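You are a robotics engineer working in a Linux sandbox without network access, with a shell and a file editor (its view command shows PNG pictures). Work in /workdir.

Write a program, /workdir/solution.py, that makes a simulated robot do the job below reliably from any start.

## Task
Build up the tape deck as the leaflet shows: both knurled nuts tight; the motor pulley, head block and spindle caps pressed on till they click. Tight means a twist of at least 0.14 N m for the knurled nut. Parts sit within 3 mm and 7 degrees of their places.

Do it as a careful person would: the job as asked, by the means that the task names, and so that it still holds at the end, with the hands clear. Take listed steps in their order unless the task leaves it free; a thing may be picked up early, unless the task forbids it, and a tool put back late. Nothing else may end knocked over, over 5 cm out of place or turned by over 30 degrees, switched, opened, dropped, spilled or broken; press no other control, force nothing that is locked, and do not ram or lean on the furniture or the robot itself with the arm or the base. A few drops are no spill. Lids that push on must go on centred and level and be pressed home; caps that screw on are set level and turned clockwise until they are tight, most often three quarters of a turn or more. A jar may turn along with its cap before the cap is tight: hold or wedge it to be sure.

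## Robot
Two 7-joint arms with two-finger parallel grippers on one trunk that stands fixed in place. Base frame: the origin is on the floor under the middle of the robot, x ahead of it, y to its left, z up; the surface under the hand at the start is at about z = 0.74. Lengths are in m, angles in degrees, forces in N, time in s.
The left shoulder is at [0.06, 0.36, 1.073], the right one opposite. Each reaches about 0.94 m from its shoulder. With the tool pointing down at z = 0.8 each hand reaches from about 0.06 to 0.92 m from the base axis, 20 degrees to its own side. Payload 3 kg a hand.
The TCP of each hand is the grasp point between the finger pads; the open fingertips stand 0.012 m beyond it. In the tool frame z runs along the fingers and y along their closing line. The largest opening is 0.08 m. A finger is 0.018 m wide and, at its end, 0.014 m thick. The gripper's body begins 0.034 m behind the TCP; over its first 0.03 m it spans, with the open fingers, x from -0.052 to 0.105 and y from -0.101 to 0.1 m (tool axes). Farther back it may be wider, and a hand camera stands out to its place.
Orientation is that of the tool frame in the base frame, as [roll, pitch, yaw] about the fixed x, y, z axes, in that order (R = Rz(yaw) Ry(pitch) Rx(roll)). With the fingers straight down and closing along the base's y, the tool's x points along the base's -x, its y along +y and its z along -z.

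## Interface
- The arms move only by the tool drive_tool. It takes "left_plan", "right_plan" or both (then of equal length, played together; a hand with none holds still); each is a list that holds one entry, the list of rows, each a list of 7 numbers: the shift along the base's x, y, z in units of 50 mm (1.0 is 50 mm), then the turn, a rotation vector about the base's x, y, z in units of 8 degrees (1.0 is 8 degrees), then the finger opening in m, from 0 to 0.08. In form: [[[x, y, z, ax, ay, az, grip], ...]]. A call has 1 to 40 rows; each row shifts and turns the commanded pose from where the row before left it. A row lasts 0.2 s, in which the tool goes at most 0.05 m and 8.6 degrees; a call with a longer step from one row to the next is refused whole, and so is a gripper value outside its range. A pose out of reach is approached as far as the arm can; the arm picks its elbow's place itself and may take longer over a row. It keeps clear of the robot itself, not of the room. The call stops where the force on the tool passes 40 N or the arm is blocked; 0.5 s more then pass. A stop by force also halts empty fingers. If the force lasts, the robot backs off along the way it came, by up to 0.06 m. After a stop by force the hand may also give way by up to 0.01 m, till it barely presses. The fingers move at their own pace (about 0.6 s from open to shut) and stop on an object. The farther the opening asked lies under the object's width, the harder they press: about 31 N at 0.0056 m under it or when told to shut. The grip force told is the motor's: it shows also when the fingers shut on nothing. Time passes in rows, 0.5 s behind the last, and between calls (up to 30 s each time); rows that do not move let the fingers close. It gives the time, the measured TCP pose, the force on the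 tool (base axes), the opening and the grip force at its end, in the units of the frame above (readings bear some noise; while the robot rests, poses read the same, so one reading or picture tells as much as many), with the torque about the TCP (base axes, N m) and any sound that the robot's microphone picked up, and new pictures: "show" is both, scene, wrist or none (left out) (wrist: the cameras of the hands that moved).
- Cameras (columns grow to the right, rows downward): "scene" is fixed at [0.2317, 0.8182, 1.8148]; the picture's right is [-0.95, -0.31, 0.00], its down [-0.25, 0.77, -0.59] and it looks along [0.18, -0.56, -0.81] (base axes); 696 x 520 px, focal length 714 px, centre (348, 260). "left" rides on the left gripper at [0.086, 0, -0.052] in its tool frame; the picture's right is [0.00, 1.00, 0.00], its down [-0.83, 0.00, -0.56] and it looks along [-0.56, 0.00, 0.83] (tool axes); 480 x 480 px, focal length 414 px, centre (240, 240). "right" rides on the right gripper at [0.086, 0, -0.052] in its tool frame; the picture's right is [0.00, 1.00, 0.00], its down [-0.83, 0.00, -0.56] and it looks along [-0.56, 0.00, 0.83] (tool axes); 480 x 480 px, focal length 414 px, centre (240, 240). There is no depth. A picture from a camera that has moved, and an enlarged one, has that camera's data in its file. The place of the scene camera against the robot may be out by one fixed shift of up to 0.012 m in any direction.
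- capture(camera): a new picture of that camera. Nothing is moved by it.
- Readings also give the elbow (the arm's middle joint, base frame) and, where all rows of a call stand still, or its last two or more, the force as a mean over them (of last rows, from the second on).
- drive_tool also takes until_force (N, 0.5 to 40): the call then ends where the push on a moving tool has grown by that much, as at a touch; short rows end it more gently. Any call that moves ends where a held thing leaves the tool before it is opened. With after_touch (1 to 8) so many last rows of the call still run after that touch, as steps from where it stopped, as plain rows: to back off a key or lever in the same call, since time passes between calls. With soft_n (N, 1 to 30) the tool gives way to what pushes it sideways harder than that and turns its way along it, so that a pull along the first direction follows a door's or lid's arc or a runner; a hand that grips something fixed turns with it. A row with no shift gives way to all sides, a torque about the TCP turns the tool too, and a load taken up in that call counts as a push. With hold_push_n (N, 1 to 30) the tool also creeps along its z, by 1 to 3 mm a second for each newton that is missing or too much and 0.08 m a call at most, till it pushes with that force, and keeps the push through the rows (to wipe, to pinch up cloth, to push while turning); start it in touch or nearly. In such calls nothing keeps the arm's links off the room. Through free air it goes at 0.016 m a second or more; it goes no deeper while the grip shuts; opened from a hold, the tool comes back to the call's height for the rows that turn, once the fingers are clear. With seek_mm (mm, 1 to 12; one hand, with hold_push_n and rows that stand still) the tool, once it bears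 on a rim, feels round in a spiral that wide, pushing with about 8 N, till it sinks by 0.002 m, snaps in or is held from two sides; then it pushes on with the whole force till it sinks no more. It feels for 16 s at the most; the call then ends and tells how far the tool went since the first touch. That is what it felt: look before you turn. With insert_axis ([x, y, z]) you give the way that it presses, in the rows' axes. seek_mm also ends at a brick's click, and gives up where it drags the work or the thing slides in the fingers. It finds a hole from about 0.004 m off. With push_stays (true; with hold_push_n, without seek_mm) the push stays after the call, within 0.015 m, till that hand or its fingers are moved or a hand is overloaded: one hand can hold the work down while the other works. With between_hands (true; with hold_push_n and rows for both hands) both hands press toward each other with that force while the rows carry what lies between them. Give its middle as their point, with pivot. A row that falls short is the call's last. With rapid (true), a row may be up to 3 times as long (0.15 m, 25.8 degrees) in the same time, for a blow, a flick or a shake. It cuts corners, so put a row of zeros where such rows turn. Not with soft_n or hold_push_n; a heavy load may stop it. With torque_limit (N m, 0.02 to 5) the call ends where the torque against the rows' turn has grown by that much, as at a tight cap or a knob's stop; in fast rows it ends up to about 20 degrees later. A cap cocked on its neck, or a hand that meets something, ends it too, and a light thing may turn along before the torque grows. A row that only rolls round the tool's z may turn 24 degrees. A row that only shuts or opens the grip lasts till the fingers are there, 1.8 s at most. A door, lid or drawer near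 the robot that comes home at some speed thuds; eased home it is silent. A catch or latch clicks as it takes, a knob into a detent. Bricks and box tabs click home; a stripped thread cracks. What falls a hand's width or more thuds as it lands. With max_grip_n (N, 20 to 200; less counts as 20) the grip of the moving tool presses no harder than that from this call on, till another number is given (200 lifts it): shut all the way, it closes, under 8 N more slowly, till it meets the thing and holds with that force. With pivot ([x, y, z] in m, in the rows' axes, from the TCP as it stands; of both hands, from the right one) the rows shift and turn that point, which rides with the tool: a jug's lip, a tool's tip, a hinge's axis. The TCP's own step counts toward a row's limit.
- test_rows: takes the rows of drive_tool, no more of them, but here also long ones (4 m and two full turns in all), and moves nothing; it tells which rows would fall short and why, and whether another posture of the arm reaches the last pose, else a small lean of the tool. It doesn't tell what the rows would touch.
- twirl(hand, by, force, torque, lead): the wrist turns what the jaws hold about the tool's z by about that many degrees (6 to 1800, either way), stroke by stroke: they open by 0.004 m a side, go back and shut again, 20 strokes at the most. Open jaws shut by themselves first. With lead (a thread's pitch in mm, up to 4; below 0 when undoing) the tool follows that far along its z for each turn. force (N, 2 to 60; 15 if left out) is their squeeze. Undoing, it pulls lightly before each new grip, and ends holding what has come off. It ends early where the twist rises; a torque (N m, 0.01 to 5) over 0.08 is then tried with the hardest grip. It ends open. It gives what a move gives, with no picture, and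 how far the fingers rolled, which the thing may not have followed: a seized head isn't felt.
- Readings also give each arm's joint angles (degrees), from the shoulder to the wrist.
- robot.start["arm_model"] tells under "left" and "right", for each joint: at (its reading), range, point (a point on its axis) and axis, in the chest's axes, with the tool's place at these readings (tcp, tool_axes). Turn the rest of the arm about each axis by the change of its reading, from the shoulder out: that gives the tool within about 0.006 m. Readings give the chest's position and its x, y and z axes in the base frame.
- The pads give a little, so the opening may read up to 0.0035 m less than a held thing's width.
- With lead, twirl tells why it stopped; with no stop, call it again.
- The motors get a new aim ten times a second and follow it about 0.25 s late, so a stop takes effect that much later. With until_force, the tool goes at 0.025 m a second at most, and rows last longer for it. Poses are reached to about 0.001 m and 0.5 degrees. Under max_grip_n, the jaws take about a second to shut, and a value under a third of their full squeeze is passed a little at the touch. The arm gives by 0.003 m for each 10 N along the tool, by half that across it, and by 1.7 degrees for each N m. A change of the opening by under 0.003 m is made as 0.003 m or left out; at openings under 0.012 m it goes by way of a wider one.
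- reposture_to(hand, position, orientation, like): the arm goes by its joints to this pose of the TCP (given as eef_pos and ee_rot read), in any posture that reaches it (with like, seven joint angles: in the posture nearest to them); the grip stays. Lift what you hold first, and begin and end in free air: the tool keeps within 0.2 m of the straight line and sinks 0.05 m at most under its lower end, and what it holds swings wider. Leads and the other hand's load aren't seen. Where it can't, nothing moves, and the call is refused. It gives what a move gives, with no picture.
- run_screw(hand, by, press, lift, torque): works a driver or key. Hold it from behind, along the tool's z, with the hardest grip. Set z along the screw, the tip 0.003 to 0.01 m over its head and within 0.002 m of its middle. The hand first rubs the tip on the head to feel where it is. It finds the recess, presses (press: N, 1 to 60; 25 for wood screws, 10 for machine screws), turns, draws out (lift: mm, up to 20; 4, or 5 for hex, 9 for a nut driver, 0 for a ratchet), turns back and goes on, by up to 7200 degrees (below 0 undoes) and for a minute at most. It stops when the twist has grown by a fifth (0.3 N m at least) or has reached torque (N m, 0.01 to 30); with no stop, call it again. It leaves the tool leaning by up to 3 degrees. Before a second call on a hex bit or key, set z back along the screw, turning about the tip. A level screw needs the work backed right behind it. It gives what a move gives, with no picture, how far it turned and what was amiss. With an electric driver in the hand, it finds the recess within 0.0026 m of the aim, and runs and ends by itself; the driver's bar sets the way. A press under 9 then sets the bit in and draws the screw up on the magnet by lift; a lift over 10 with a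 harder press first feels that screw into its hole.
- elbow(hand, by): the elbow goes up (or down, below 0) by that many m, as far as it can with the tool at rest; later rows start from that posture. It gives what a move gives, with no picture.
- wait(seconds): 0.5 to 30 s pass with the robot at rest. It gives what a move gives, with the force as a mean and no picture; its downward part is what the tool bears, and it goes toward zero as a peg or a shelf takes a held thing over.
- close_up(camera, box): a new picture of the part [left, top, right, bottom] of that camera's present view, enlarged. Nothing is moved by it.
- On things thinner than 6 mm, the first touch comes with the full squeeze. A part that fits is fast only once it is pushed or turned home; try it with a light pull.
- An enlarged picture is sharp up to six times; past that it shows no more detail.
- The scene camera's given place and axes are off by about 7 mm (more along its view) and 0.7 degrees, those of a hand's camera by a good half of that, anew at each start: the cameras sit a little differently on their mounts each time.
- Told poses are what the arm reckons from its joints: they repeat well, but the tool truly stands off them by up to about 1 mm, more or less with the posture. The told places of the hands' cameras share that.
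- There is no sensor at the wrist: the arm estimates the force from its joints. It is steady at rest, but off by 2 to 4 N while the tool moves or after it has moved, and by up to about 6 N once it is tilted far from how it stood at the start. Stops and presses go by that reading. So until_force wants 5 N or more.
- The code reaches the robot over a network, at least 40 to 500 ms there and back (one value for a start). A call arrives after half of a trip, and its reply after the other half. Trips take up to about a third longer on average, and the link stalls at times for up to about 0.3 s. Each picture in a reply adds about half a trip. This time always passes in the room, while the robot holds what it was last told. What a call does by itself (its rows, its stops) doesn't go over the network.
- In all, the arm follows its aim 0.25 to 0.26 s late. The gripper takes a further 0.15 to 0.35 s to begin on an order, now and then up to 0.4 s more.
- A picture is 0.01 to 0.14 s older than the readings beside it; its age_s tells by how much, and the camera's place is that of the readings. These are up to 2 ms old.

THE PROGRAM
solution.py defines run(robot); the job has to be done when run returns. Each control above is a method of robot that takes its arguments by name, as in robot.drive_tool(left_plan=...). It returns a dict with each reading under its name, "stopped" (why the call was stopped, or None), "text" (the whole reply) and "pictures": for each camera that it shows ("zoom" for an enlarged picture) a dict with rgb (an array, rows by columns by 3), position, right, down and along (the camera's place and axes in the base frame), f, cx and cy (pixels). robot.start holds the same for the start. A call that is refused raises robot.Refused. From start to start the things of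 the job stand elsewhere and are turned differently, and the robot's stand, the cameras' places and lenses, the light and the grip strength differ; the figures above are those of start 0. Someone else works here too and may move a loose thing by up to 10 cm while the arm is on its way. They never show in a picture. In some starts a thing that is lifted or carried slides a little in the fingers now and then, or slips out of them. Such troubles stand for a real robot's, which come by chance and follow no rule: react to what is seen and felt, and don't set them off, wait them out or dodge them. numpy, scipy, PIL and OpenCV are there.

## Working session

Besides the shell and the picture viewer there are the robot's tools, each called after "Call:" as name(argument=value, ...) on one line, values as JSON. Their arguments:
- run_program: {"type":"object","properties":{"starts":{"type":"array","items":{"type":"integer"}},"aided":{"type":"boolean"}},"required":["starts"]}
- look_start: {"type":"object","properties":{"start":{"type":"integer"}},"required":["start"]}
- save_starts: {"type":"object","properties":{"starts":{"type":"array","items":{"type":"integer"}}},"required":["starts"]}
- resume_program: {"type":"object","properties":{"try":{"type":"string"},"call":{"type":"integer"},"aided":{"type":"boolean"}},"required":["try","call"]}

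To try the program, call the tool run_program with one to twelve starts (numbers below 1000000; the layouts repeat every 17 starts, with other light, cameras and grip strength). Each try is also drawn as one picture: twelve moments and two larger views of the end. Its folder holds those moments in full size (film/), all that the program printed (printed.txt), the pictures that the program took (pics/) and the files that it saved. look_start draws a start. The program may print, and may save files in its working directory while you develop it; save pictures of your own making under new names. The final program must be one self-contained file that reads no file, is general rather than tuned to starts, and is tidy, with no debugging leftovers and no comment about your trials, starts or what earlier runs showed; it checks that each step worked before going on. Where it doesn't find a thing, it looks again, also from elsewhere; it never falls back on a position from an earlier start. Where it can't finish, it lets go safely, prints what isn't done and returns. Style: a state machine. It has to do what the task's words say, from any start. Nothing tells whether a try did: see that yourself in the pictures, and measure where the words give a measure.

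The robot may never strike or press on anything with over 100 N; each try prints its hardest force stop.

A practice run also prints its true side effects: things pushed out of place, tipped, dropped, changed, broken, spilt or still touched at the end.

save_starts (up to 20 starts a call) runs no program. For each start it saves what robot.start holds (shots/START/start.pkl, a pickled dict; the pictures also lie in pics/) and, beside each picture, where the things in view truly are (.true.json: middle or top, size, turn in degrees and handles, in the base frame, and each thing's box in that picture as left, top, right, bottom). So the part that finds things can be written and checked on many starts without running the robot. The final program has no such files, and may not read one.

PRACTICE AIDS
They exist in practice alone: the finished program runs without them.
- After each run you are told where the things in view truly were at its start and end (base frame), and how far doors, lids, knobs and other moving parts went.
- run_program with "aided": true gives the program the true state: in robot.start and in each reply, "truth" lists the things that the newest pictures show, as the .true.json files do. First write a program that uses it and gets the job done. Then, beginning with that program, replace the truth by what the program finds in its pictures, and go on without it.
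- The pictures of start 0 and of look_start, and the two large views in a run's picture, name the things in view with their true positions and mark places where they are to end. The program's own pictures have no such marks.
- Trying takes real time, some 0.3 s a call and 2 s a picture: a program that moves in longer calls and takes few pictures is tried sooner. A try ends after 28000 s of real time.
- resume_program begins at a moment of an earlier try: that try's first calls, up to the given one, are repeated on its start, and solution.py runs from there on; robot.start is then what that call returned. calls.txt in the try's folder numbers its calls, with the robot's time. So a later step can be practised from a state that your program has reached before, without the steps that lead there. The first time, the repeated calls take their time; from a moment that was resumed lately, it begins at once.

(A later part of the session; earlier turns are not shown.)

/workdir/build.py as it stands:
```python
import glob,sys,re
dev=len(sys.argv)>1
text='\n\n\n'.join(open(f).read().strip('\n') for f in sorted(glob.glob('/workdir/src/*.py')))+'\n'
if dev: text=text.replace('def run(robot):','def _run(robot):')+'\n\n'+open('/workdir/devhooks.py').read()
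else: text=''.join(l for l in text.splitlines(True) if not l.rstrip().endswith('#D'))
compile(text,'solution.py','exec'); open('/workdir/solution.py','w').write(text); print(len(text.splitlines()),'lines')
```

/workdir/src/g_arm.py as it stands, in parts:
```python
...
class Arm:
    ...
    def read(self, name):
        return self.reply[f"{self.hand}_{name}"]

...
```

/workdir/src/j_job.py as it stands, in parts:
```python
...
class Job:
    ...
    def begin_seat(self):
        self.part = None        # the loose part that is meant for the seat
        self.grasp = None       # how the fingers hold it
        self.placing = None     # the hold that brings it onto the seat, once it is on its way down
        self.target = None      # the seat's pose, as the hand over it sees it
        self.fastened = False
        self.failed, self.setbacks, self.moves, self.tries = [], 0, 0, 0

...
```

```bash
cd /workdir && cat src/a_geom.py src/c_models.py
```

```text
"""Builds up the tape deck with a two-armed robot.

The hand cameras fit models of the deck and its parts to picture edges. A state machine takes
the parts in the leaflet's order: find, stand upright if need be, pick, fit on, fasten, check.
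"""
from copy import copy
from dataclasses import dataclass, field, replace
from enum import Enum, auto
from functools import cache, cached_property, lru_cache, partial
from itertools import islice, product

import cv2
import numpy as np
from scipy.spatial import Delaunay
from scipy.spatial.transform import Rotation

MM = 1e-3
DEG = np.pi / 180
X, Y, Z = np.eye(3)
HANDS = ("left", "right")


# ---------------------------------------------------------------- geometry

def unit(v):
    v = np.asarray(v, float)
    return v / np.maximum(np.linalg.norm(v, axis=-1, keepdims=True), 1e-12)


def turn(vector):
    """Rotation matrix of a rotation vector."""
    return cv2.Rodrigues(np.asarray(vector, float))[0]


def turn_vector(matrix):
    return Rotation.from_matrix(matrix).as_rotvec()


def turn_between(a, b):
    """The shortest rotation that takes direction a to direction b."""
    axis = np.cross(a, b)
    size = np.linalg.norm(axis)
    if size < 1e-9:
        axis = unit(np.cross(a, X if abs(a[0]) < 0.9 else Y))
        return np.eye(3) if a @ b > 0 else turn(axis * np.pi)
    return turn(axis / size * np.arctan2(size, a @ b))


def angle_between(a, b):
    return float(np.arccos(np.clip(unit(a) @ unit(b), -1, 1)))


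def wrap(angle):
    return (angle + np.pi) % (2 * np.pi) - np.pi


def frame(rotation=None, place=(0, 0, 0)):
    pose = np.eye(4)
    if rotation is not None:
        pose[:3, :3] = rotation
    pose[:3, 3] = place
    return pose


def invert(pose):
    return frame(pose[:3, :3].T, -pose[:3, :3].T @ pose[:3, 3])


def apply(pose, points):
    return np.asarray(points, float) @ pose[:3, :3].T + pose[:3, 3]


def shifted(pose, by):
    return frame(pose[:3, :3], pose[:3, 3] + by)


def nudged(pose, twist):
    """The pose shifted by twist[:3] and turned about its own origin by twist[3:]."""
    return frame(turn(twist[3:]) @ pose[:3, :3], pose[:3, 3] + twist[:3])


def twist_between(start, end):
    return np.r_[end[:3, 3] - start[:3, 3], turn_vector(end[:3, :3] @ start[:3, :3].T)]


def tilt_of(pose):
    return angle_between(pose[:3, 2], Z)


def yaw_of(pose):
    return float(np.arctan2(pose[1, 0], pose[0, 0]))


def spread(low, high, step):
    """Middles of equal pieces, none longer than step, between low and high."""
    count = max(1, int(np.ceil(abs(high - low) / step - 1e-9)))
    return low + (high - low) * (np.arange(count) + 0.5) / count


# ---------------------------------------------------------------- the things, measured in mm

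TABLE = 0.7407      # as the arms reckon it, which sag a little

# The camera on its nominal mount, in the tool frame.
CAMERA = frame(np.c_[Y, unit((-0.8269, 0, -0.5623)), unit((-0.5623, 0, 0.8269))], (0.086, 0, -0.052))


def finger_poses(tool, opening):
    """Frames in the middle of both gripping faces; the second finger is the first, mirrored."""
    return (tool @ frame(None, (0, opening / 2, 0)),
            tool @ frame(np.diag([1.0, -1.0, 1.0]), (0, -opening / 2, 0)))


FINGER_SHADE = Shape(1).solid((-10.5, -2, -7), (10.5, 15.5, 13)).solid((-12, 5, -40), (12, 28, -4))

# The deck's frame lies in the middle of its foot; y points to the reels.
DECK_TOP = 36.0
PINS = {  # x, y, radius and height of the post, height of the pin
    "flywheel": (22, -39, 6, 2, 28), "idler": (22, 7.2, 6, 4, 26), "motor": (22, 33.4, 7, 3, 15),
    "stud 1": (-86, -47, 7, 22, 38), "stud 2": (86, -47, 7, 22, 38),
    "guide 1": (-113, -2, 6, 27, 48), "guide 2": (113, -2, 6, 27, 48),
    "reel 1": (-84, 53, 8, 18, 54), "reel 2": (84, 53, 8, 18, 54),
}


def pin_profile(foot, tip, radius=2.45):
    return [(radius, foot, "steel"), (radius, tip - 0.85), (radius - 0.85, tip), (0, tip)]


def deck_shape():
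    shape = Shape(2.0).prism([(-125.6, -84.2), (125.6, -84.2), (125.6, 84.2), (-125.6, 84.2)],
                             DECK_TOP, DECK_TOP)
    shape.edges[:, 13] *= 0.4
    for name, (x, y, radius, post, tip) in PINS.items():
        if name.startswith("stud"):
            angles = np.arange(6) * np.pi / 3 + np.pi / 2
            shape.prism(np.c_[x + radius * np.cos(angles), y + radius * np.sin(angles)],
                        DECK_TOP, DECK_TOP + post)
            shape.tubes = np.vstack([shape.tubes, np.array(
                [x, y, 0.84 * radius, 0, DECK_TOP + 0.02, DECK_TOP + post - 0.02]) * MM])
            shape.lathe(pin_profile(post, tip), (x, y, DECK_TOP))
        else:
            shape.lathe([(radius, 0, "brass"), (radius, post, "brass")] + pin_profile(post, tip),
                        (x, y, DECK_TOP))
    for x, y in ((119.2, 76.8), (-119.2, 76.8), (119.2, -76.8), (-119.2, -76.8), (5, 50.9), (39, 50.9)):
        shape.ring((x, y, DECK_TOP + 0.2), 2.4)
    return shape.solid((-127, -85, 0), (127, 85, DECK_TOP - 0.2))


DECK = deck_shape()


def head_block_shape():
    shape = Shape(1.2).block((-18, -9, 0), (18, 9, 21.3), 1.5, "black")
    shape.line((-17, 9, 10.4), (17, 9, 10.4), Y, Y)
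    for side in (-1, 1):
        shape.line((18 * side, -8, 10.4), (18 * side, 8, 10.4), side * X, side * X)
        shape.block((9 * side - 5.5, -12.9, 4.7), (9 * side + 5.5, -8, 16.8), 0.8, "steel")
        shape.ring((11 * side, 0, 0), 2.6, (0, -1), (0, -1))
    shape.loop([(-15.3, -7.3, 21.3), (15.3, -7.3, 21.3), (15.3, -3.8, 21.3), (-15.3, -3.8, 21.3)], Z)
    shape.colours[(shape.skin[:, 5] > 0.9) & (np.abs(shape.skin[:, 1] + 5.5 * MM) < 2 * MM)] = "yellow"
    return shape


PLATE_TOP = 5.0
PINCH_PIN, HEAD_PINS = (22, -8), ((-43, 11), (-21, 11))


def plate_shape():
    corners = [(92.2 * sx + 5.8 * np.cos(angle), 16.2 * sy + 5.8 * np.sin(angle))
               for k, (sx, sy) in enumerate(((1, 1), (-1, 1), (-1, -1), (1, -1)))
               for angle in (k + np.linspace(0, 1, 4)) * np.pi / 2]
    shape = Shape(2.0).prism(corners, 0, PLATE_TOP, upright_edges=False)
    shape.solid((-97, -21.7, 0), (97, 21.7, PLATE_TOP))
    shape.patch((-96, -22, PLATE_TOP), (96, 22, PLATE_TOP), Z, "blue")
    for x, y, radius in ((-86, 0, 2.8), (86, 0, 2.8), (22, 8, 5.6)):
        shape.ring((x, y, PLATE_TOP), radius)
    shape.lathe(pin_profile(0, 21), (*PINCH_PIN, PLATE_TOP))
    for pin in HEAD_PINS:
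        shape.lathe(pin_profile(0, 9, 1.9), (*pin, PLATE_TOP))
    return shape


@dataclass(eq=False)
class Grip:
    """Where the fingers can take a part: along a line midway between two faces."""
    width: float
    start: np.ndarray
    end: np.ndarray
    across: np.ndarray = None   # the way that the fingers shut; any, about a round part

    @cached_property
    def line(self):
        """Points on the line, one for each mm."""
        along = spread(0, 1, MM / np.linalg.norm(self.end - self.start))[:, None]
        return self.start + along * (self.end - self.start)


def grip(width, start, end, across=None):
    return Grip(width * MM, np.array(start) * MM, np.array(end) * MM, across)


@dataclass(eq=False)
class Kind:
    """A kind of part. Its frame lies in the middle of its foot as it is to stand on the deck."""
    name: str
    shape: Shape
    height: float
    grips: tuple = ()
    topple: float = 0.0     # the tilt from which it no longer falls back onto its foot
    round: bool = True
    reversible: bool = False

    @property
    def middle(self):
        return self.height / 2 * Z

    @cached_property
    def points(self):
        return self.shape.edges[:, :3]

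    @cached_property
    def radius(self):
        return float(np.linalg.norm(self.points[:, :2], axis=1).max())

    def tilt(self, upward):
        """Its tilt when its axis has this upward part."""
        return np.arccos(np.clip(np.abs(upward) if self.reversible else upward, -1, 1))


def turned_part(name, step, topple, waists, profile, reversible=False):
    """A round part. The fingers take it by a waist, (lowest z, highest z, width), or by its ends."""
    shape, height = Shape(step).lathe([(2.7, 0.9), *profile], bore=profile[-1][0]), profile[-1][1]
    grips = [grip(width, low * Z, high * Z) for low, high, width in waists]
    grips.append(grip(height, (-3.5, 0, height / 2), (3.5, 0, height / 2), Z))
    return Kind(name, shape, height * MM, tuple(grips), topple * DEG, reversible=reversible)


PULLEY = turned_part("motor pulley", 0.8, 35, ((14.5, 23.5, 12), (0.5, 13, 15.8)), [
    (3.3, 0, "brass"), (7.4, 0), (7.9, 0.5, "brass"), (7.9, 13), (6, 14.2, "brass"), (6, 23.4),
    (5.4, 24, "brass"), (0, 24)])
FLYWHEEL = turned_part("flywheel", 1.5, 70, ((16, 45, 9.8), (0, 14, 54.6)), [
    (3.7, 0, "brass"), (27.3, 0, "brass"), (27.3, 14.2, "brass"), (21.7, 14.2, "brass"),
    (11.8, 14.2, "brass"), (4.9, 14.2, "steel"), (4.9, 28.3, "steel"), (4.9, 45), (3.9, 46, "steel"),
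    (0, 46)])
IDLER = turned_part("idler wheel", 1.2, 66, ((9.5, 19.5, 13.8), (1, 8, 34.4)), [
    (3.7, 0, "steel"), (11.5, 0, "black"), (16.2, 0), (17.2, 1, "black"), (17.2, 7.8),
    (16.2, 8.8, "black"), (11.5, 8.8, "steel"), (6.9, 8.8, "steel"), (6.9, 19.5), (6.4, 20, "steel"),
    (2.6, 20)])
NUT = turned_part("knurled nut", 0.8, 33, ((5, 14, 18),), [
    (3.2, 0, "steel"), (5.5, 0, "steel"), (5.5, 5, "steel"), (9, 5, "steel"), (9, 14, "steel"), (2.5, 14)])
NUT_PITCH = 0.8 * MM
PINCH = turned_part("pinch roller", 0.9, 45, ((1, 17, 20.2),), [
    (3.7, 0), (4.6, 0, "black"), (9.4, 0), (10.1, 0.7, "black"), (10.1, 17.3), (9.4, 18, "black"),
    (4.6, 18, "brass"), (2.6, 18)], reversible=True)
GUIDE = turned_part("guide roller", 0.8, 40, ((0, 18, 15.6),), [
    (3.7, 0, "white"), (7.8, 0, "white"), (7.8, 4.5), (6.6, 5.5, "white"), (6.6, 12.5),
    (7.8, 13.5, "white"), (7.8, 18, "white"), (3, 18)], reversible=True)
REEL = turned_part("reel table", 1.5, 70, ((13.5, 25.5, 13.8), (0, 12, 49.2)), [
    (3.7, 0, "white"), (24.6, 0, "white"), (24.6, 12, "white"), (22.6, 12.5, "green"),
    (10.8, 12.5, "white"), (6.9, 12, "white"), (6.9, 25.8, "white"), (2.6, 25.8)])
CAP = turned_part("spindle cap", 0.8, 40, ((0, 13, 15),), [
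    (3.5, 0, "red"), (7.5, 0, "red"), (7.5, 9.4, "red"), (7.5, 12.9, "red"), (4.1, 16, "red"), (0, 16)])
HEAD = Kind("head block", head_block_shape(), 21.3 * MM,
            (grip(36, 2 * Z, 20 * Z, X), grip(21.9, (0, -1.95, 5.5), (0, -1.95, 16), Y)), 37 * DEG, False)
PLATE = Kind("head plate", plate_shape(), PLATE_TOP * MM,
             (grip(44, (-45, 0, 2.5), (45, 0, 2.5), Y),), 70 * DEG, False)
SMALL_KINDS = (PULLEY, FLYWHEEL, IDLER, NUT, PINCH, GUIDE, REEL, CAP, HEAD)


@dataclass(eq=False)
class Seat:
    """A part's place on the deck."""
    kind: Kind
    place: np.ndarray       # of its foot, in the deck's frame
    rise: float             # how far above that it is clear of the pins
    rest: float             # how far above that it rests till it is pressed or screwed on
    clicks: bool = False
    screws: bool = False


def seat(kind, at, height, rise, rest=0.0, **fastening):
    return Seat(kind, np.array([*at[:2], DECK_TOP + height]) * MM, rise * MM, rest * MM, **fastening)


SEATS = (  # in the leaflet's order
    seat(PULLEY, PINS["motor"], 3, 12, 2, clicks=True), seat(FLYWHEEL, PINS["flywheel"], 2, 26),
    seat(IDLER, PINS["idler"], 4, 22), seat(PLATE, (0, -47), 22, 26),
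    *(seat(NUT, PINS[name], 27, 11, 5, screws=True) for name in ("stud 1", "stud 2")),
    seat(PINCH, (22, -55), 27, 21), seat(HEAD, (-32, -36), 27, 9, 1, clicks=True),
    *(seat(GUIDE, PINS[name], 27, 21) for name in ("guide 1", "guide 2")),
    *(seat(REEL, PINS[name], 18, 36) for name in ("reel 1", "reel 2")),
    *(seat(CAP, PINS[name], 44, 10, 1.5, clicks=True) for name in ("reel 1", "reel 2")),
)


def board_shape(pegs, bars=()):
    shape = Shape(3.0).block((-155, -85, 0), (155, 85, BOARD_TOP), colour="wood")
    shape.step = 1.0
    for peg in pegs:
        shape.lathe([(1.8, 0, "wood"), (1.8, 7, "wood"), (0, 7)], (*peg, BOARD_TOP))
    for x in bars:
        shape.block((x - 5, 0, BOARD_TOP), (x + 5, 70, BOARD_TOP + 12), colour="wood")
    return shape


BOARD_TOP = 10.0
PLAIN_BOARD = board_shape(())
BOARDS = (board_shape([(-45, -45), (10, -45), (65, -45), (120, -45), (135, 35)]),
          board_shape([(-115, -45), (-55, -45), (110, -45)], (-60, 60)))


def leaflet_shape():
    """The leaflet's frame lies in the middle of its foot line; its printed face looks along -x."""
    shape = Shape(4.0)
    heights = [*range(0, 130, 10), *range(130, 313, 26)]
    for low, high in zip(heights, heights[1:]):
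        shape.solid((0.5, -212, low - 0.2), (90, 212, high))
    for height, half_width in ((0, 210), (7, 203), (93, 203)):
        shape.line((0, -half_width, height), (0, half_width, height), -X, -X)
    for y in (-210, -203, 203, 210):
        shape.line((0, y, 0), (0, y, 200), -X, -X)
    return shape


LEAFLET, LEAFLET_LEAN = leaflet_shape(), frame(turn(32 * DEG * Y))

# Till the bench is known, the hands stay above this.
UNSEEN = Shape(1).solid((200, -700, 0), (760, 700, 150)).solid((760, -700, 0), (1200, 700, 280))

# Well beside the boards other things may stand; the hands stay above them.
CLUTTER = Shape(1).solid((-350, 235, 0), (450, 600, 90))

# Ranges of log(red / green), log(green / blue) and brightness under the lights that occur.
COLOURS = {
    "black": ((0.03, 0.32), (0.03, 0.34), (0, 95)), "blue": ((-0.8, 0.05), (-0.6, -0.03), (20, 255)),
    "brass": ((0.12, 0.6), (0.58, 2.0), (20, 255)), "green": ((-0.4, -0.02), (0.2, 0.5), (40, 200)),
    "red": ((0.55, 3.0), (-0.1, 0.7), (15, 255)), "steel": ((-0.06, 0.22), (-0.06, 0.26), (50, 255)),
    "white": ((-0.06, 0.24), (-0.06, 0.32), (110, 255)), "yellow": ((0.0, 0.22), (0.42, 1.5), (90, 255)),
    "wood": ((0.15, 0.45), (0.28, 0.7), (60, 255)),
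}
```

```bash
cd /workdir && python - <<'E'
import re
p='src/j_job.py'; s=open(p).read()
s=s.replace("""        self.fastened = False
        self.failed,""","""        self.proud = 0.0        # how far above the seat the part was last seen
        self.fastened = False
        self.failed,""")
open(p,'w').write(s)
E
python build.py dev
```

```text
2357 lines
```

Call:
run_program(starts=[36,43,46,49])

```text
start 36: the program ran to its end; ended at 1228 s after 658 calls; force stops 0; side effects: none; picture: runs/022_start36/film.png
truly, at the start (base frame, m): tape deck middle [0.563, 0.129, 0.785], turned 94.0 degrees; brass flywheel middle [0.489, -0.057, 0.773], turned -29.0 degrees; idler wheel middle [0.519, -0.129, 0.76], turned 98.0 degrees; reel table middle [0.62, -0.078, 0.763], turned -90.0 degrees; guide roller middle [0.617, -0.183, 0.759], turned -157.0 degrees; reel table middle [0.714, -0.114, 0.763], turned 4.0 degrees; guide roller middle [0.727, -0.201, 0.759], turned -4.0 degrees; head plate middle [0.64, 0.415, 0.775], turned 0.0 degrees; pinch roller middle [0.516, 0.357, 0.759], turned -48.0 degrees; motor pulley middle [0.75, -0.054, 0.758], turned 14.0 degrees; spindle cap middle [0.653, -0.193, 0.758], turned -135.0 degrees; spindle cap middle [0.544, -0.203, 0.758], turned 39.0 degrees; head block middle [0.693, 0.302, 0.76], turned 78.0 degrees; knurled nut middle [0.828, 0.424, 0.747], turned -146.0 degrees; knurled nut middle [0.456, 0.309, 0.747], turned -152.0 degrees; wheel board middle [0.64, -0.12, 0.748], turned -90.0 degrees
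truly, at the end (base frame, m): tape deck middle [0.562, 0.129, 0.785], turned 94.0 degrees; brass flywheel middle [0.6, 0.153, 0.801], turned -6.0 degrees; idler wheel middle [0.555, 0.15, 0.79], turned 121.0 degrees; reel table middle [0.515, 0.042, 0.807], turned -137.0 degrees; guide roller middle [0.572, 0.016, 0.812], turned -73.0 degrees; reel table middle [0.505, 0.209, 0.807], turned -35.0 degrees; guide roller middle [0.558, 0.242, 0.812], turned -33.0 degrees; head plate middle [0.61, 0.132, 0.811], turned 94.0 degrees; pinch roller middle [0.617, 0.154, 0.812], turned -134.0 degrees; motor pulley middle [0.528, 0.149, 0.791], turned 5.0 degrees; spindle cap middle [0.505, 0.21, 0.828], turned -141.0 degrees; spindle cap middle [0.516, 0.042, 0.828], turned 86.0 degrees; head block middle [0.603, 0.1, 0.814], turned 94.0 degrees; knurled nut middle [0.604, 0.218, 0.81], turned -18.0 degrees; knurled nut middle [0.616, 0.046, 0.81], turned 47.0 degrees
The tape deck is built up.

start 43: the program ran to its end; ended at 1483 s after 851 calls; force stops 0; side effects: none; picture: runs/022_start43/film.png
truly, at the start (base frame, m): tape deck middle [0.61, 0.18, 0.785], turned -90.0 degrees; brass flywheel middle [0.437, -0.046, 0.773], turned -143.0 degrees; idler wheel middle [0.45, -0.146, 0.76], turned -68.0 degrees; reel table middle [0.572, -0.153, 0.763], turned -175.0 degrees; guide roller middle [0.732, -0.081, 0.759], turned -63.0 degrees; reel table middle [0.685, 0.006, 0.763], turned -115.0 degrees; guide roller middle [0.605, -0.082, 0.759], turned -137.0 degrees; head plate middle [0.59, 0.465, 0.775], turned 0.0 degrees; pinch roller middle [0.65, 0.534, 0.75], turned 4.0 degrees; motor pulley middle [0.511, -0.06, 0.758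], turned 139.0 degrees; spindle cap middle [0.793, -0.145, 0.747], turned -71.0 degrees; spindle cap middle [0.508, -0.124, 0.758], turned 32.0 degrees; head block middle [0.52, 0.323, 0.751], turned 3.0 degrees; knurled nut middle [0.439, 0.381, 0.757], turned -87.0 degrees; knurled nut middle [0.525, 0.416, 0.757], turned 126.0 degrees; deck parts board middle [0.59, 0.43, 0.751], turned -90.0 degrees
truly, at the end (base frame, m): tape deck middle [0.608, 0.18, 0.785], turned -90.0 degrees; brass flywheel middle [0.569, 0.158, 0.801], turned -163.0 degrees; idler wheel middle [0.614, 0.158, 0.79], turned -152.0 degrees; reel table middle [0.661, 0.096, 0.807], turned -146.0 degrees; guide roller middle [0.606, 0.067, 0.812], turned -5.0 degrees; reel table middle [0.659, 0.264, 0.807], turned -96.0 degrees; guide roller middle [0.604, 0.293, 0.812], turned -96.0 degrees; head plate middle [0.561, 0.179, 0.811], turned -90.0 degrees; pinch roller middle [0.553, 0.157, 0.812], turned -49.0 degrees; motor pulley middle [0.641, 0.158, 0.791], turned 30.0 degrees; spindle cap middle [0.661, 0.096, 0.828], turned -106.0 degrees; spindle cap middle [0.66, 0.264, 0.828], turned 173.0 degrees; head block middle [0.57, 0.211, 0.814], turned -90.0 degrees; knurled nut middle [0.561, 0.094, 0.811], turned 168.0 degrees; knurled nut middle [0.56, 0.266, 0.81], turned 178.0 degrees
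pick: the fingers met something beside the idler wheel
pick: the guide roller has moved
inspect: the guide roller is not where it was seen
pick: the guide roller has moved
fit: the reel table does not go onto its seat
fit: the reel table does not go onto its seat
fit: the reel table does not go onto its seat
The tape deck is built up.

start 46: the program ran to its end; ended at 2058 s after 1432 calls; force stops 0; side effects: none; picture: runs/022_start46/film.png
truly, at the start (base frame, m): tape deck middle [0.642, 0.14, 0.785], turned -12.0 degrees; brass flywheel middle [0.479, -0.035, 0.771], turned -130.0 degrees; idler wheel middle [0.785, -0.202, 0.757], turned 31.0 degrees; reel table middle [0.647, -0.074, 0.763], turned 147.0 degrees; guide roller middle [0.523, -0.096, 0.759], turned 110.0 degrees; reel table middle [0.724, -0.068, 0.763], turned 4.0 degrees; guide roller middle [0.682, -0.165, 0.759], turned -92.0 degrees; head plate middle [0.64, 0.415, 0.775], turned 0.0 degrees; pinch roller middle [0.765, 0.322, 0.759], turned 2.0 degrees; motor pulley middle [0.556, -0.186, 0.758], turned 160.0 degrees; spindle cap middle [0.641, -0.243, 0.747], turned -83.0 degrees; spindle cap middle [0.591, -0.237, 0.747], turned -175.0 degrees; head block middle [0.516, 0.286, 0.757], turned 89.0 degrees; knurled nut middle [0.612, 0.298, 0.757], turned -167.0 degrees; knurled nut middle [0.708, 0.493, 0.749], turned -3.0 degrees; deck parts board middle [0.64, 0.38, 0.751], turned -90.0 degrees
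truly, at the end (base frame, m): tape deck middle [0.639, 0.143, 0.785], turned -14.0 degrees; brass flywheel middle [0.651, 0.098, 0.801], turned 24.0 degrees; reel table middle [0.647, -0.074, 0.763], turned 147.0 degrees; guide roller middle [0.523, -0.096, 0.759], turned 110.0 degrees; reel table middle [0.724, -0.068, 0.763], turned 4.0 degrees; guide roller middle [0.682, -0.165, 0.759], turned -92.0 degrees; head plate middle [0.627, 0.096, 0.811], turned -13.0 degrees; pinch roller middle [0.765, 0.322, 0.759], turned 2.0 degrees; motor pulley middle [0.667, 0.169, 0.791], turned -104.0 degrees; spindle cap middle [0.641, -0.243, 0.747], turned -83.0 degrees; spindle cap middle [0.591, -0.237, 0.747], turned -175.0 degrees; head block middle [0.516, 0.286, 0.757], turned 89.0 degrees; knurled nut middle [0.544, 0.116, 0.81], turned 93.0 degrees; knurled nut middle [0.639, 0.441, 0.759], turned 61.0 degrees
inspect: the knurled nut is not where it was seen
pick: the part has slipped out of the fingers
pick: the part has slipped out of the fingers
pick: the part has slipped out of the fingers
pick: the part has slipped out of the fingers
pick: the part has slipped out of the fingers
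pick: the part has slipped out of the fingers
pick: the part has slipped out of the fingers
pick: the part has slipped out of the fingers
pick: the part has slipped out of the fingers
pick: the part has slipped out of the fingers
pick: the part has slipped out of the fingers
pick: the part has slipped out of the fingers
pick: the part has slipped out of the fingers
pick: the part has slipped out of the fingers
Not done: knurled nut, pinch roller, head block, guide roller, guide roller, reel table, reel table, spindle cap, spindle cap

start 49: the program ran to its end; ended at 1289 s after 611 calls; force stops 0; side effects: none; picture: runs/022_start49/film.png
truly, at the start (base frame, m): tape deck middle [0.589, 0.05, 0.785], turned 9.0 degrees; brass flywheel middle [0.493, -0.141, 0.773], turned 28.0 degrees; idler wheel middle [0.485, -0.212, 0.76], turned -75.0 degrees; reel table middle [0.573, -0.182, 0.763], turned -89.0 degrees; guide roller middle [0.728, -0.139, 0.759], turned 111.0 degrees; reel table middle [0.645, -0.155, 0.763], turned 88.0 degrees; guide roller middle [0.459, -0.308, 0.759], turned 14.0 degrees; head plate middle [0.597, 0.312, 0.775], turned 2.0 degrees; pinch roller middle [0.709, 0.177, 0.75], turned -2.0 degrees; motor pulley middle [0.628, -0.275, 0.758], turned -106.0 degrees; spindle cap middle [0.549, -0.269, 0.758], turned -89.0 degrees; spindle cap middle [0.546, -0.306, 0.758], turned -66.0 degrees; head block middle [0.632, 0.194, 0.76], turned -112.0 degrees; knurled nut middle [0.579, 0.193, 0.757], turned -63.0 degrees; knurled nut middle [0.466, 0.253, 0.757], turned -161.0 degrees; wheel board middle [0.594, -0.223, 0.748], turned -89.0 degrees
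truly, at the end (base frame, m): tape deck middle [0.588, 0.05, 0.785], turned 9.0 degrees; brass flywheel middle [0.616, 0.014, 0.801], turned -42.0 degrees; idler wheel middle [0.609, 0.06, 0.79], turned -46.0 degrees; reel table middle [0.497, 0.088, 0.807], turned -91.0 degrees; guide roller middle [0.477, 0.029, 0.812], turned -160.0 degrees; reel table middle [0.663, 0.114, 0.807], turned -174.0 degrees; guide roller middle [0.7, 0.065, 0.812], turned -25.0 degrees; head plate middle [0.595, 0.002, 0.811], turned 9.0 degrees; pinch roller middle [0.618, -0.002, 0.812], turned 68.0 degrees; motor pulley middle [0.605, 0.085, 0.791], turned 8.0 degrees; spindle cap middle [0.497, 0.088, 0.828], turned -146.0 degrees; spindle cap middle [0.663, 0.114, 0.828], turned 2.0 degrees; head block middle [0.562, 0.006, 0.814], turned 9.0 degrees; knurled nut middle [0.511, -0.011, 0.81], turned -72.0 degrees; knurled nut middle [0.681, 0.016, 0.81], turned -39.0 degrees
pick: the fingers did not shut on the part as meant
pick: the fingers did not shut on the part as meant
The tape deck is built up.
```

```bash
cd /workdir; ls runs | tail -5
```

```text
021_start39
022_start36
022_start43
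022_start46
022_start49
```

```bash
cd /workdir/runs/022_start46; ls; grep -v "^    " log.txt | cut -c1-230 | awk '/knurled nut/{f=1} f' | sed -n 1,130p
```

```text
calls.txt
ck
film
film.png
log.txt
o
pics
printed.txt
solution.py
CHOOSE t=397 knurled nut left [ 38  32 -14 108  11  40   6]
INSPECT t=397 knurled nut left [ 38  32 -14 108  11  40   6]
  closer 2 ((knurle 1 120) (knurle 7 98) (knurle 13 93) (knurle 17 68) (knurle 18 68) (knurle 29 42) (knurle 28 34))
  fine [611.033 298.133 758.942] [ 0.031 -0.022  0.999] low 11.09
PICK t=405 knurled nut left [ 14  16  -7 126   3  36 -92]
  grasp left lean 1.053e-05 yaw 44.99 w 0.018 0.032 held [ 0.  -0.  14.5] v 4.244
  hover 0.6451 0.9736 [-0.422 -0.585  0.257]
  bottom 0.7024 0.9686 [-0.296 -0.183  0.375]
  grasped 0.0178 28.4
FIT t=419 knurled nut left [ 36  31 -27 124  28  30  31]
  held 0.8027 0.9783 [ 0.049  0.301 -0.18 ] [-0.19   0.674  0.002] at [ 0.097  0.301 14.112]
  deck 0.6805 0.7567 [0.103 0.254 0.254 1.878]
  settle [-0.154  0.501  0.227] [ 0.041 -0.011  0.012]
  reply left stopped in row 6 (left hand): the force on the tool changed by as much as was asked; the commanded pose now lies on the row's line, as far along as th None [547.8 110.7 828.3] 0.0178
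  proud 10.27 xy [0.714 0.053]
  reply left stopped in row 2 (left hand): it sank and bears again, or is held from two sides; the commanded pose is now the measured one None [547.5 111.3 823.1] 0.0178
  reply left stopped in row 4 (left hand): the force on the tool changed by as much as was asked; the commanded pose now lies on the row's line, as far along as th None [547.5 111.3 823.1] 0.0178
  proud 5.067 xy [0.414 0.653]
RELEASE t=432 knurled nut left [ 43  24 -15 127  13  28  -9]
CHECK t=435 knurled nut left [ 44  18 -17 128   9  33  -6]
  deck 0.6567 0.9184 [ 0.269 -0.091  0.244  3.756]
  check 0.7007 0.9989 [-0.265  0.296  4.81 ] 0.9457
TIGHTEN t=435 knurled nut left [ 44  18 -17 128   9  33  -6]
  settle [0.587 0.031 0.048] [-0.194  0.152  0.034]
  twirl 2884 1130 7 [547.6 111.4 823. ]
  twirl 1754 900 6 [547.6 110.8 822. ]
  reply left the twist at the wrist rose to the torque asked for None [547.4 110.8 821.1] 0.0288
  twirl 854.4 135 3 [547.4 110.8 821.1]
  grasped 0.018 28.4
  wrung 27.4 (0.07 -0.17 0.04)
CHECK t=600 knurled nut left [ -20   28   46  125  -32   39 -152]
  deck 0.6956 0.4274 [ 0.592 -1.316  0.572 -1.271]
  check 0.6661 0.787 [ 0.288 -0.047  0.231] 0.9615
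CHOOSE t=600 knurled nut left [ -20   28   46  125  -32   39 -152]
INSPECT t=600 knurled nut left [ -20   28   46  125  -32   39 -152]
  closer 2 ((knurle 90 127) (knurle 89 126) (knurle 90 125) (knurle 89 119) (head b 104 45) (knurle 93 44) (knurle 112 39))
  fine [706.873 492.362 749.166] [ 0.049  0.999 -0.006] low -0.5253
PICK t=616 knurled nut left [-16  32   4 101  -3  46   1]
  grasp left lean 0 yaw -92.78 w 0.018 0.032 held [-9.5    0.     7.464] v 8.738
  hover 0.702 0.9999 [0.905 0.662 0.651]
  bottom 0.6998 1 [0.087 0.751 0.722]
  grasped 0.0176 27.7
FIT t=634 knurled nut left [-30  43  19  99 -20  40 -92]
SET_DOWN t=634 knurled nut left [-30  43  19  99 -20  40 -92]
  rest lean 0 yaw -30 [0.638 0.442 0.766] tilt 90.32
  settle [1.183 0.019 0.299] [-0.009 -0.259 -0.113]
  reply left stopped in row 13 (left hand): the force on the tool changed by as much as was asked; the commanded pose now lies on the row's line, as far along as t None [637.1 442.5 768.1] 0.0176
INSPECT t=648 knurled nut left [-20  30  11 119 -11  31 -30]
  closer 2 ((guide  60 22) (guide  28 20) (knurle 156 19) (knurle 154 6) (reel t 89 -18))
TROUBLE the knurled nut is not where it was seen
RECOVER t=654 knurled nut left [ -34   22   26  119  -15   40 -109]
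SURVEY t=655 knurled nut left [ -34   22   26  119  -15   40 -109]
calibrated 0.7436 [0.641 0.138 0.741] ()
  stock ((reel table [ 0.645 -0.074  0.766] 0 407 False) (reel table [ 0.722 -0.068  0.766] 0 395 False) (pinch roller [0.764 0.321 0.759] 0 208 False) (head block [0.513 0.286 0.758] 25 219 False) (guide roller [ 0.68  -0.165  0.
CHOOSE t=687 knurled nut right [-19   6  48 111  11  94  28]
INSPECT t=687 knurled nut right [-19   6  48 111  11  94  28]
  closer 2 ((knurle 4 116) (knurle 9 113) (knurle 9 112) (knurle 9 103) (knurle 5 101) (knurle 9 100) (knurle 53 38))
  fine [546.71  110.402 810.934] [0.019 0.027 0.999] low 63.04
PICK t=730 knurled nut left [-25  10  53 124 -10  49 -52]
  grasp left lean -1.664e-22 yaw -55.59 w 0.018 0.0398 held [ 0. -0. 16.] v 14.22
  hover 0.7291 0.9674 [0.373 0.546 0.184]
  bottom 0.7469 0.9615 [-0.032  0.113  0.118]
  grasped 0.0178 27.8
  reply left stopped in row 6 (left hand): the held thing left the tool; the commanded pose is now the measured one None [547.5 111.7 845.9] 0
TROUBLE the part has slipped out of the fingers
RECOVER t=754 knurled nut left [-11  26  37 126 -28  34  -9]
SURVEY t=757 knurled nut left [-13  23  39 127 -24  37 -11]
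calibrated 0.7425 [0.64  0.14  0.741] ()
  stock ((reel table [ 0.645 -0.073  0.766] 0 398 False) (reel table [ 0.722 -0.067  0.765] 0 393 False) (pinch roller [0.764 0.322 0.76 ] 0 211 False) (head block [0.513 0.286 0.758] 26 223 False) (guide roller [ 0.68  -0.165  0.
CHOOSE t=787 knurled nut right [-14   5  43 111  12  94  27]
INSPECT t=787 knurled nut right [-14   5  43 111  12  94  27]
  closer 2 ((knurle 8 118) (knurle 8 117) (knurle 8 116) (knurle 13 82) (knurle 13 82) (knurle 56 38) (guide  24 25))
  fine [546.39  112.894 811.442] [ 0.    -0.021  1.   ] low 63.54
PICK t=830 knurled nut left [-35  21  64 125 -26  47 -42]
  grasp left lean -1.814e-22 yaw -3.909 w 0.018 0.0398 held [-0.  0. 16.] v 14.22
  hover 0.7133 0.9986 [-0.41  -0.054  0.204]
  bottom 0.739 0.9766 [-0.114 -0.003  0.025]
  grasped 0.018 27.8
  reply left stopped in row 6 (left hand): the held thing left the tool; the commanded pose is now the measured one None [546.  112.4 846.3] 0
TROUBLE the part has slipped out of the fingers
RECOVER t=855 knurled nut left [-12  26  37 127 -28  34  43]
SURVEY t=858 knurled nut left [-14  23  40 127 -25  36  40]
calibrated 0.7369 [0.64  0.14  0.741] ()
  stock ((reel table [ 0.645 -0.074  0.766] 0 394 False) (reel table [ 0.722 -0.068  0.765] 0 390 False) (head block [0.513 0.286 0.758] 25 227 False) (pinch roller [0.763 0.321 0.76 ] 0 210 False) (guide roller [ 0.681 -0.165  0.
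CHOOSE t=888 knurled nut right [ -8   4  36 111  13  94  26]
INSPECT t=888 knurled nut right [ -8   4  36 111  13  94  26]
  closer 2 ((knurle 9 86) (knurle 5 84) (knurle 7 83) (knurle 9 82) (knurle 9 81) (knurle 9 76) (knurle 11 75))
  fine [546.762 112.634 808.631] [-0.1    0.048  0.994] low 60.26
PICK t=931 knurled nut left [-44  19  74 124 -23  52 -43]
  grasp left lean -2.308e-16 yaw 160.9 w 0.018 0.0398 held [ 0.829  0.    16.964] v 14.12
  hover 0.5552 0.4431 [-0.403 -0.325 -0.027]
  bottom 0.5651 0.6094 [0.198 0.09  1.739]
  grasped 0.018 28.3
  reply left stopped in row 6 (left hand): the held thing left the tool; the commanded pose is now the measured one None [546.2 113.5 848.1] 0
TROUBLE the part has slipped out of the fingers
RECOVER t=957 knurled nut left [ -39   48   66  124  -59   50 -135]
SURVEY t=960 knurled nut left [ -42   47   70  124  -56   52 -136]
calibrated 0.7486 [0.639 0.14  0.741] ()
  stock ((reel table [ 0.645 -0.074  0.766] 0 408 False) (reel table [ 0.722 -0.068  0.766] 0 395 False) (pinch roller [0.764 0.321 0.76 ] 0 211 False) (guide roller [ 0.68  -0.165  0.762] 0 199 False) (head block [0.513 0.286 0.7
CHOOSE t=994 knurled nut right [ -4   4  32 111  13  94  26]
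INSPECT t=994 knurled nut right [ -4   4  32 111  13  94  26]
  closer 2 ((knurle 9 123) (knurle 9 121) (knurle 10 121) (knurle 5 119) (knurle 10 115) (knurle 5 113) (knurle 55 36))
  fine [546.32  113.192 809.714] [-0.083 -0.007  0.997] low 61.56
PICK t=1037 knurled nut left [-45  34  75 124 -41  54 -31]
  grasp left lean 2.378e-05 yaw -134.8 w 0.018 0.032 held [-5.5  0.  16. ] v 2.366
  hover 0.7515 0.8592 [ 0.707 -0.218  0.454]
  bottom 0.7711 0.8682 [ 0.056 -0.068 -0.135]
  grasped 0.018 28.4
  reply left stopped in row 6 (left hand): the held thing left the tool; the commanded pose is now the measured one None [549.7 117.  841.5] 0
TROUBLE the part has slipped out of the fingers
RECOVER t=1048 knurled nut left [-38  49  65 123 -61  51 -69]
SURVEY t=1051 knurled nut left [-41  46  69 123 -58  53 -70]
calibrated 0.7455 [0.639 0.14  0.741] ()
  stock ((reel table [ 0.645 -0.073  0.766] 0 401 False) (reel table [ 0.722 -0.067  0.766] 0 395 False) (pinch roller [0.764 0.321 0.76 ] 0 210 False) (head block [0.513 0.286 0.758] 26 220 False) (guide roller [ 0.68  -0.165  0.
CHOOSE t=1083 knurled nut right [ -1   4  29 111  13  95  26]
INSPECT t=1083 knurled nut right [ -1   4  29 111  13  95  26]
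  closer 2 ((knurle 4 122) (knurle 4 120) (knurle 7 115) (knurle 6 112) (knurle 8 110) (knurle 9 101) (guide  24 35))
  fine [544.911 114.416 811.713] [ 0.03  -0.019  0.999] low 63.84
PICK t=1122 knurled nut left [-49  50  84 123 -57  66 -22]
  grasp left lean -1.028e-05 yaw 45.42 w 0.018 0.032 held [-5.5 -0.  16. ] v 2.368
  hover 0.676 0.9785 [-0.915 -0.565  0.185]
  bottom 0.7103 0.9536 [-0.122 -0.351  0.36 ]
  grasped 0.018 28.5
  reply left stopped in row 5 (left hand): the held thing left the tool; the commanded pose is now the measured one None [541.4 109.1 840.1] 0
TROUBLE the part has slipped out of the fingers
RECOVER t=1136 knurled nut left [-29  37  55 125 -49  41 105]
SURVEY t=1139 knurled nut left [-32  34  60 126 -44  43 102]
calibrated 0.7466 [0.639 0.14  0.741] ()
  stock ((reel table [ 0.722 -0.068  0.765] 0 396 False) (reel table [ 0.645 -0.074  0.766] 0 395 False) (pinch roller [0.764 0.321 0.76 ] 0 212 False) (head block [0.513 0.286 0.758] 26 219 False) (guide roller [ 0.68  -0.165  0.
CHOOSE t=1169 knurled nut right [  5   4  22 111  13  95  25]
```

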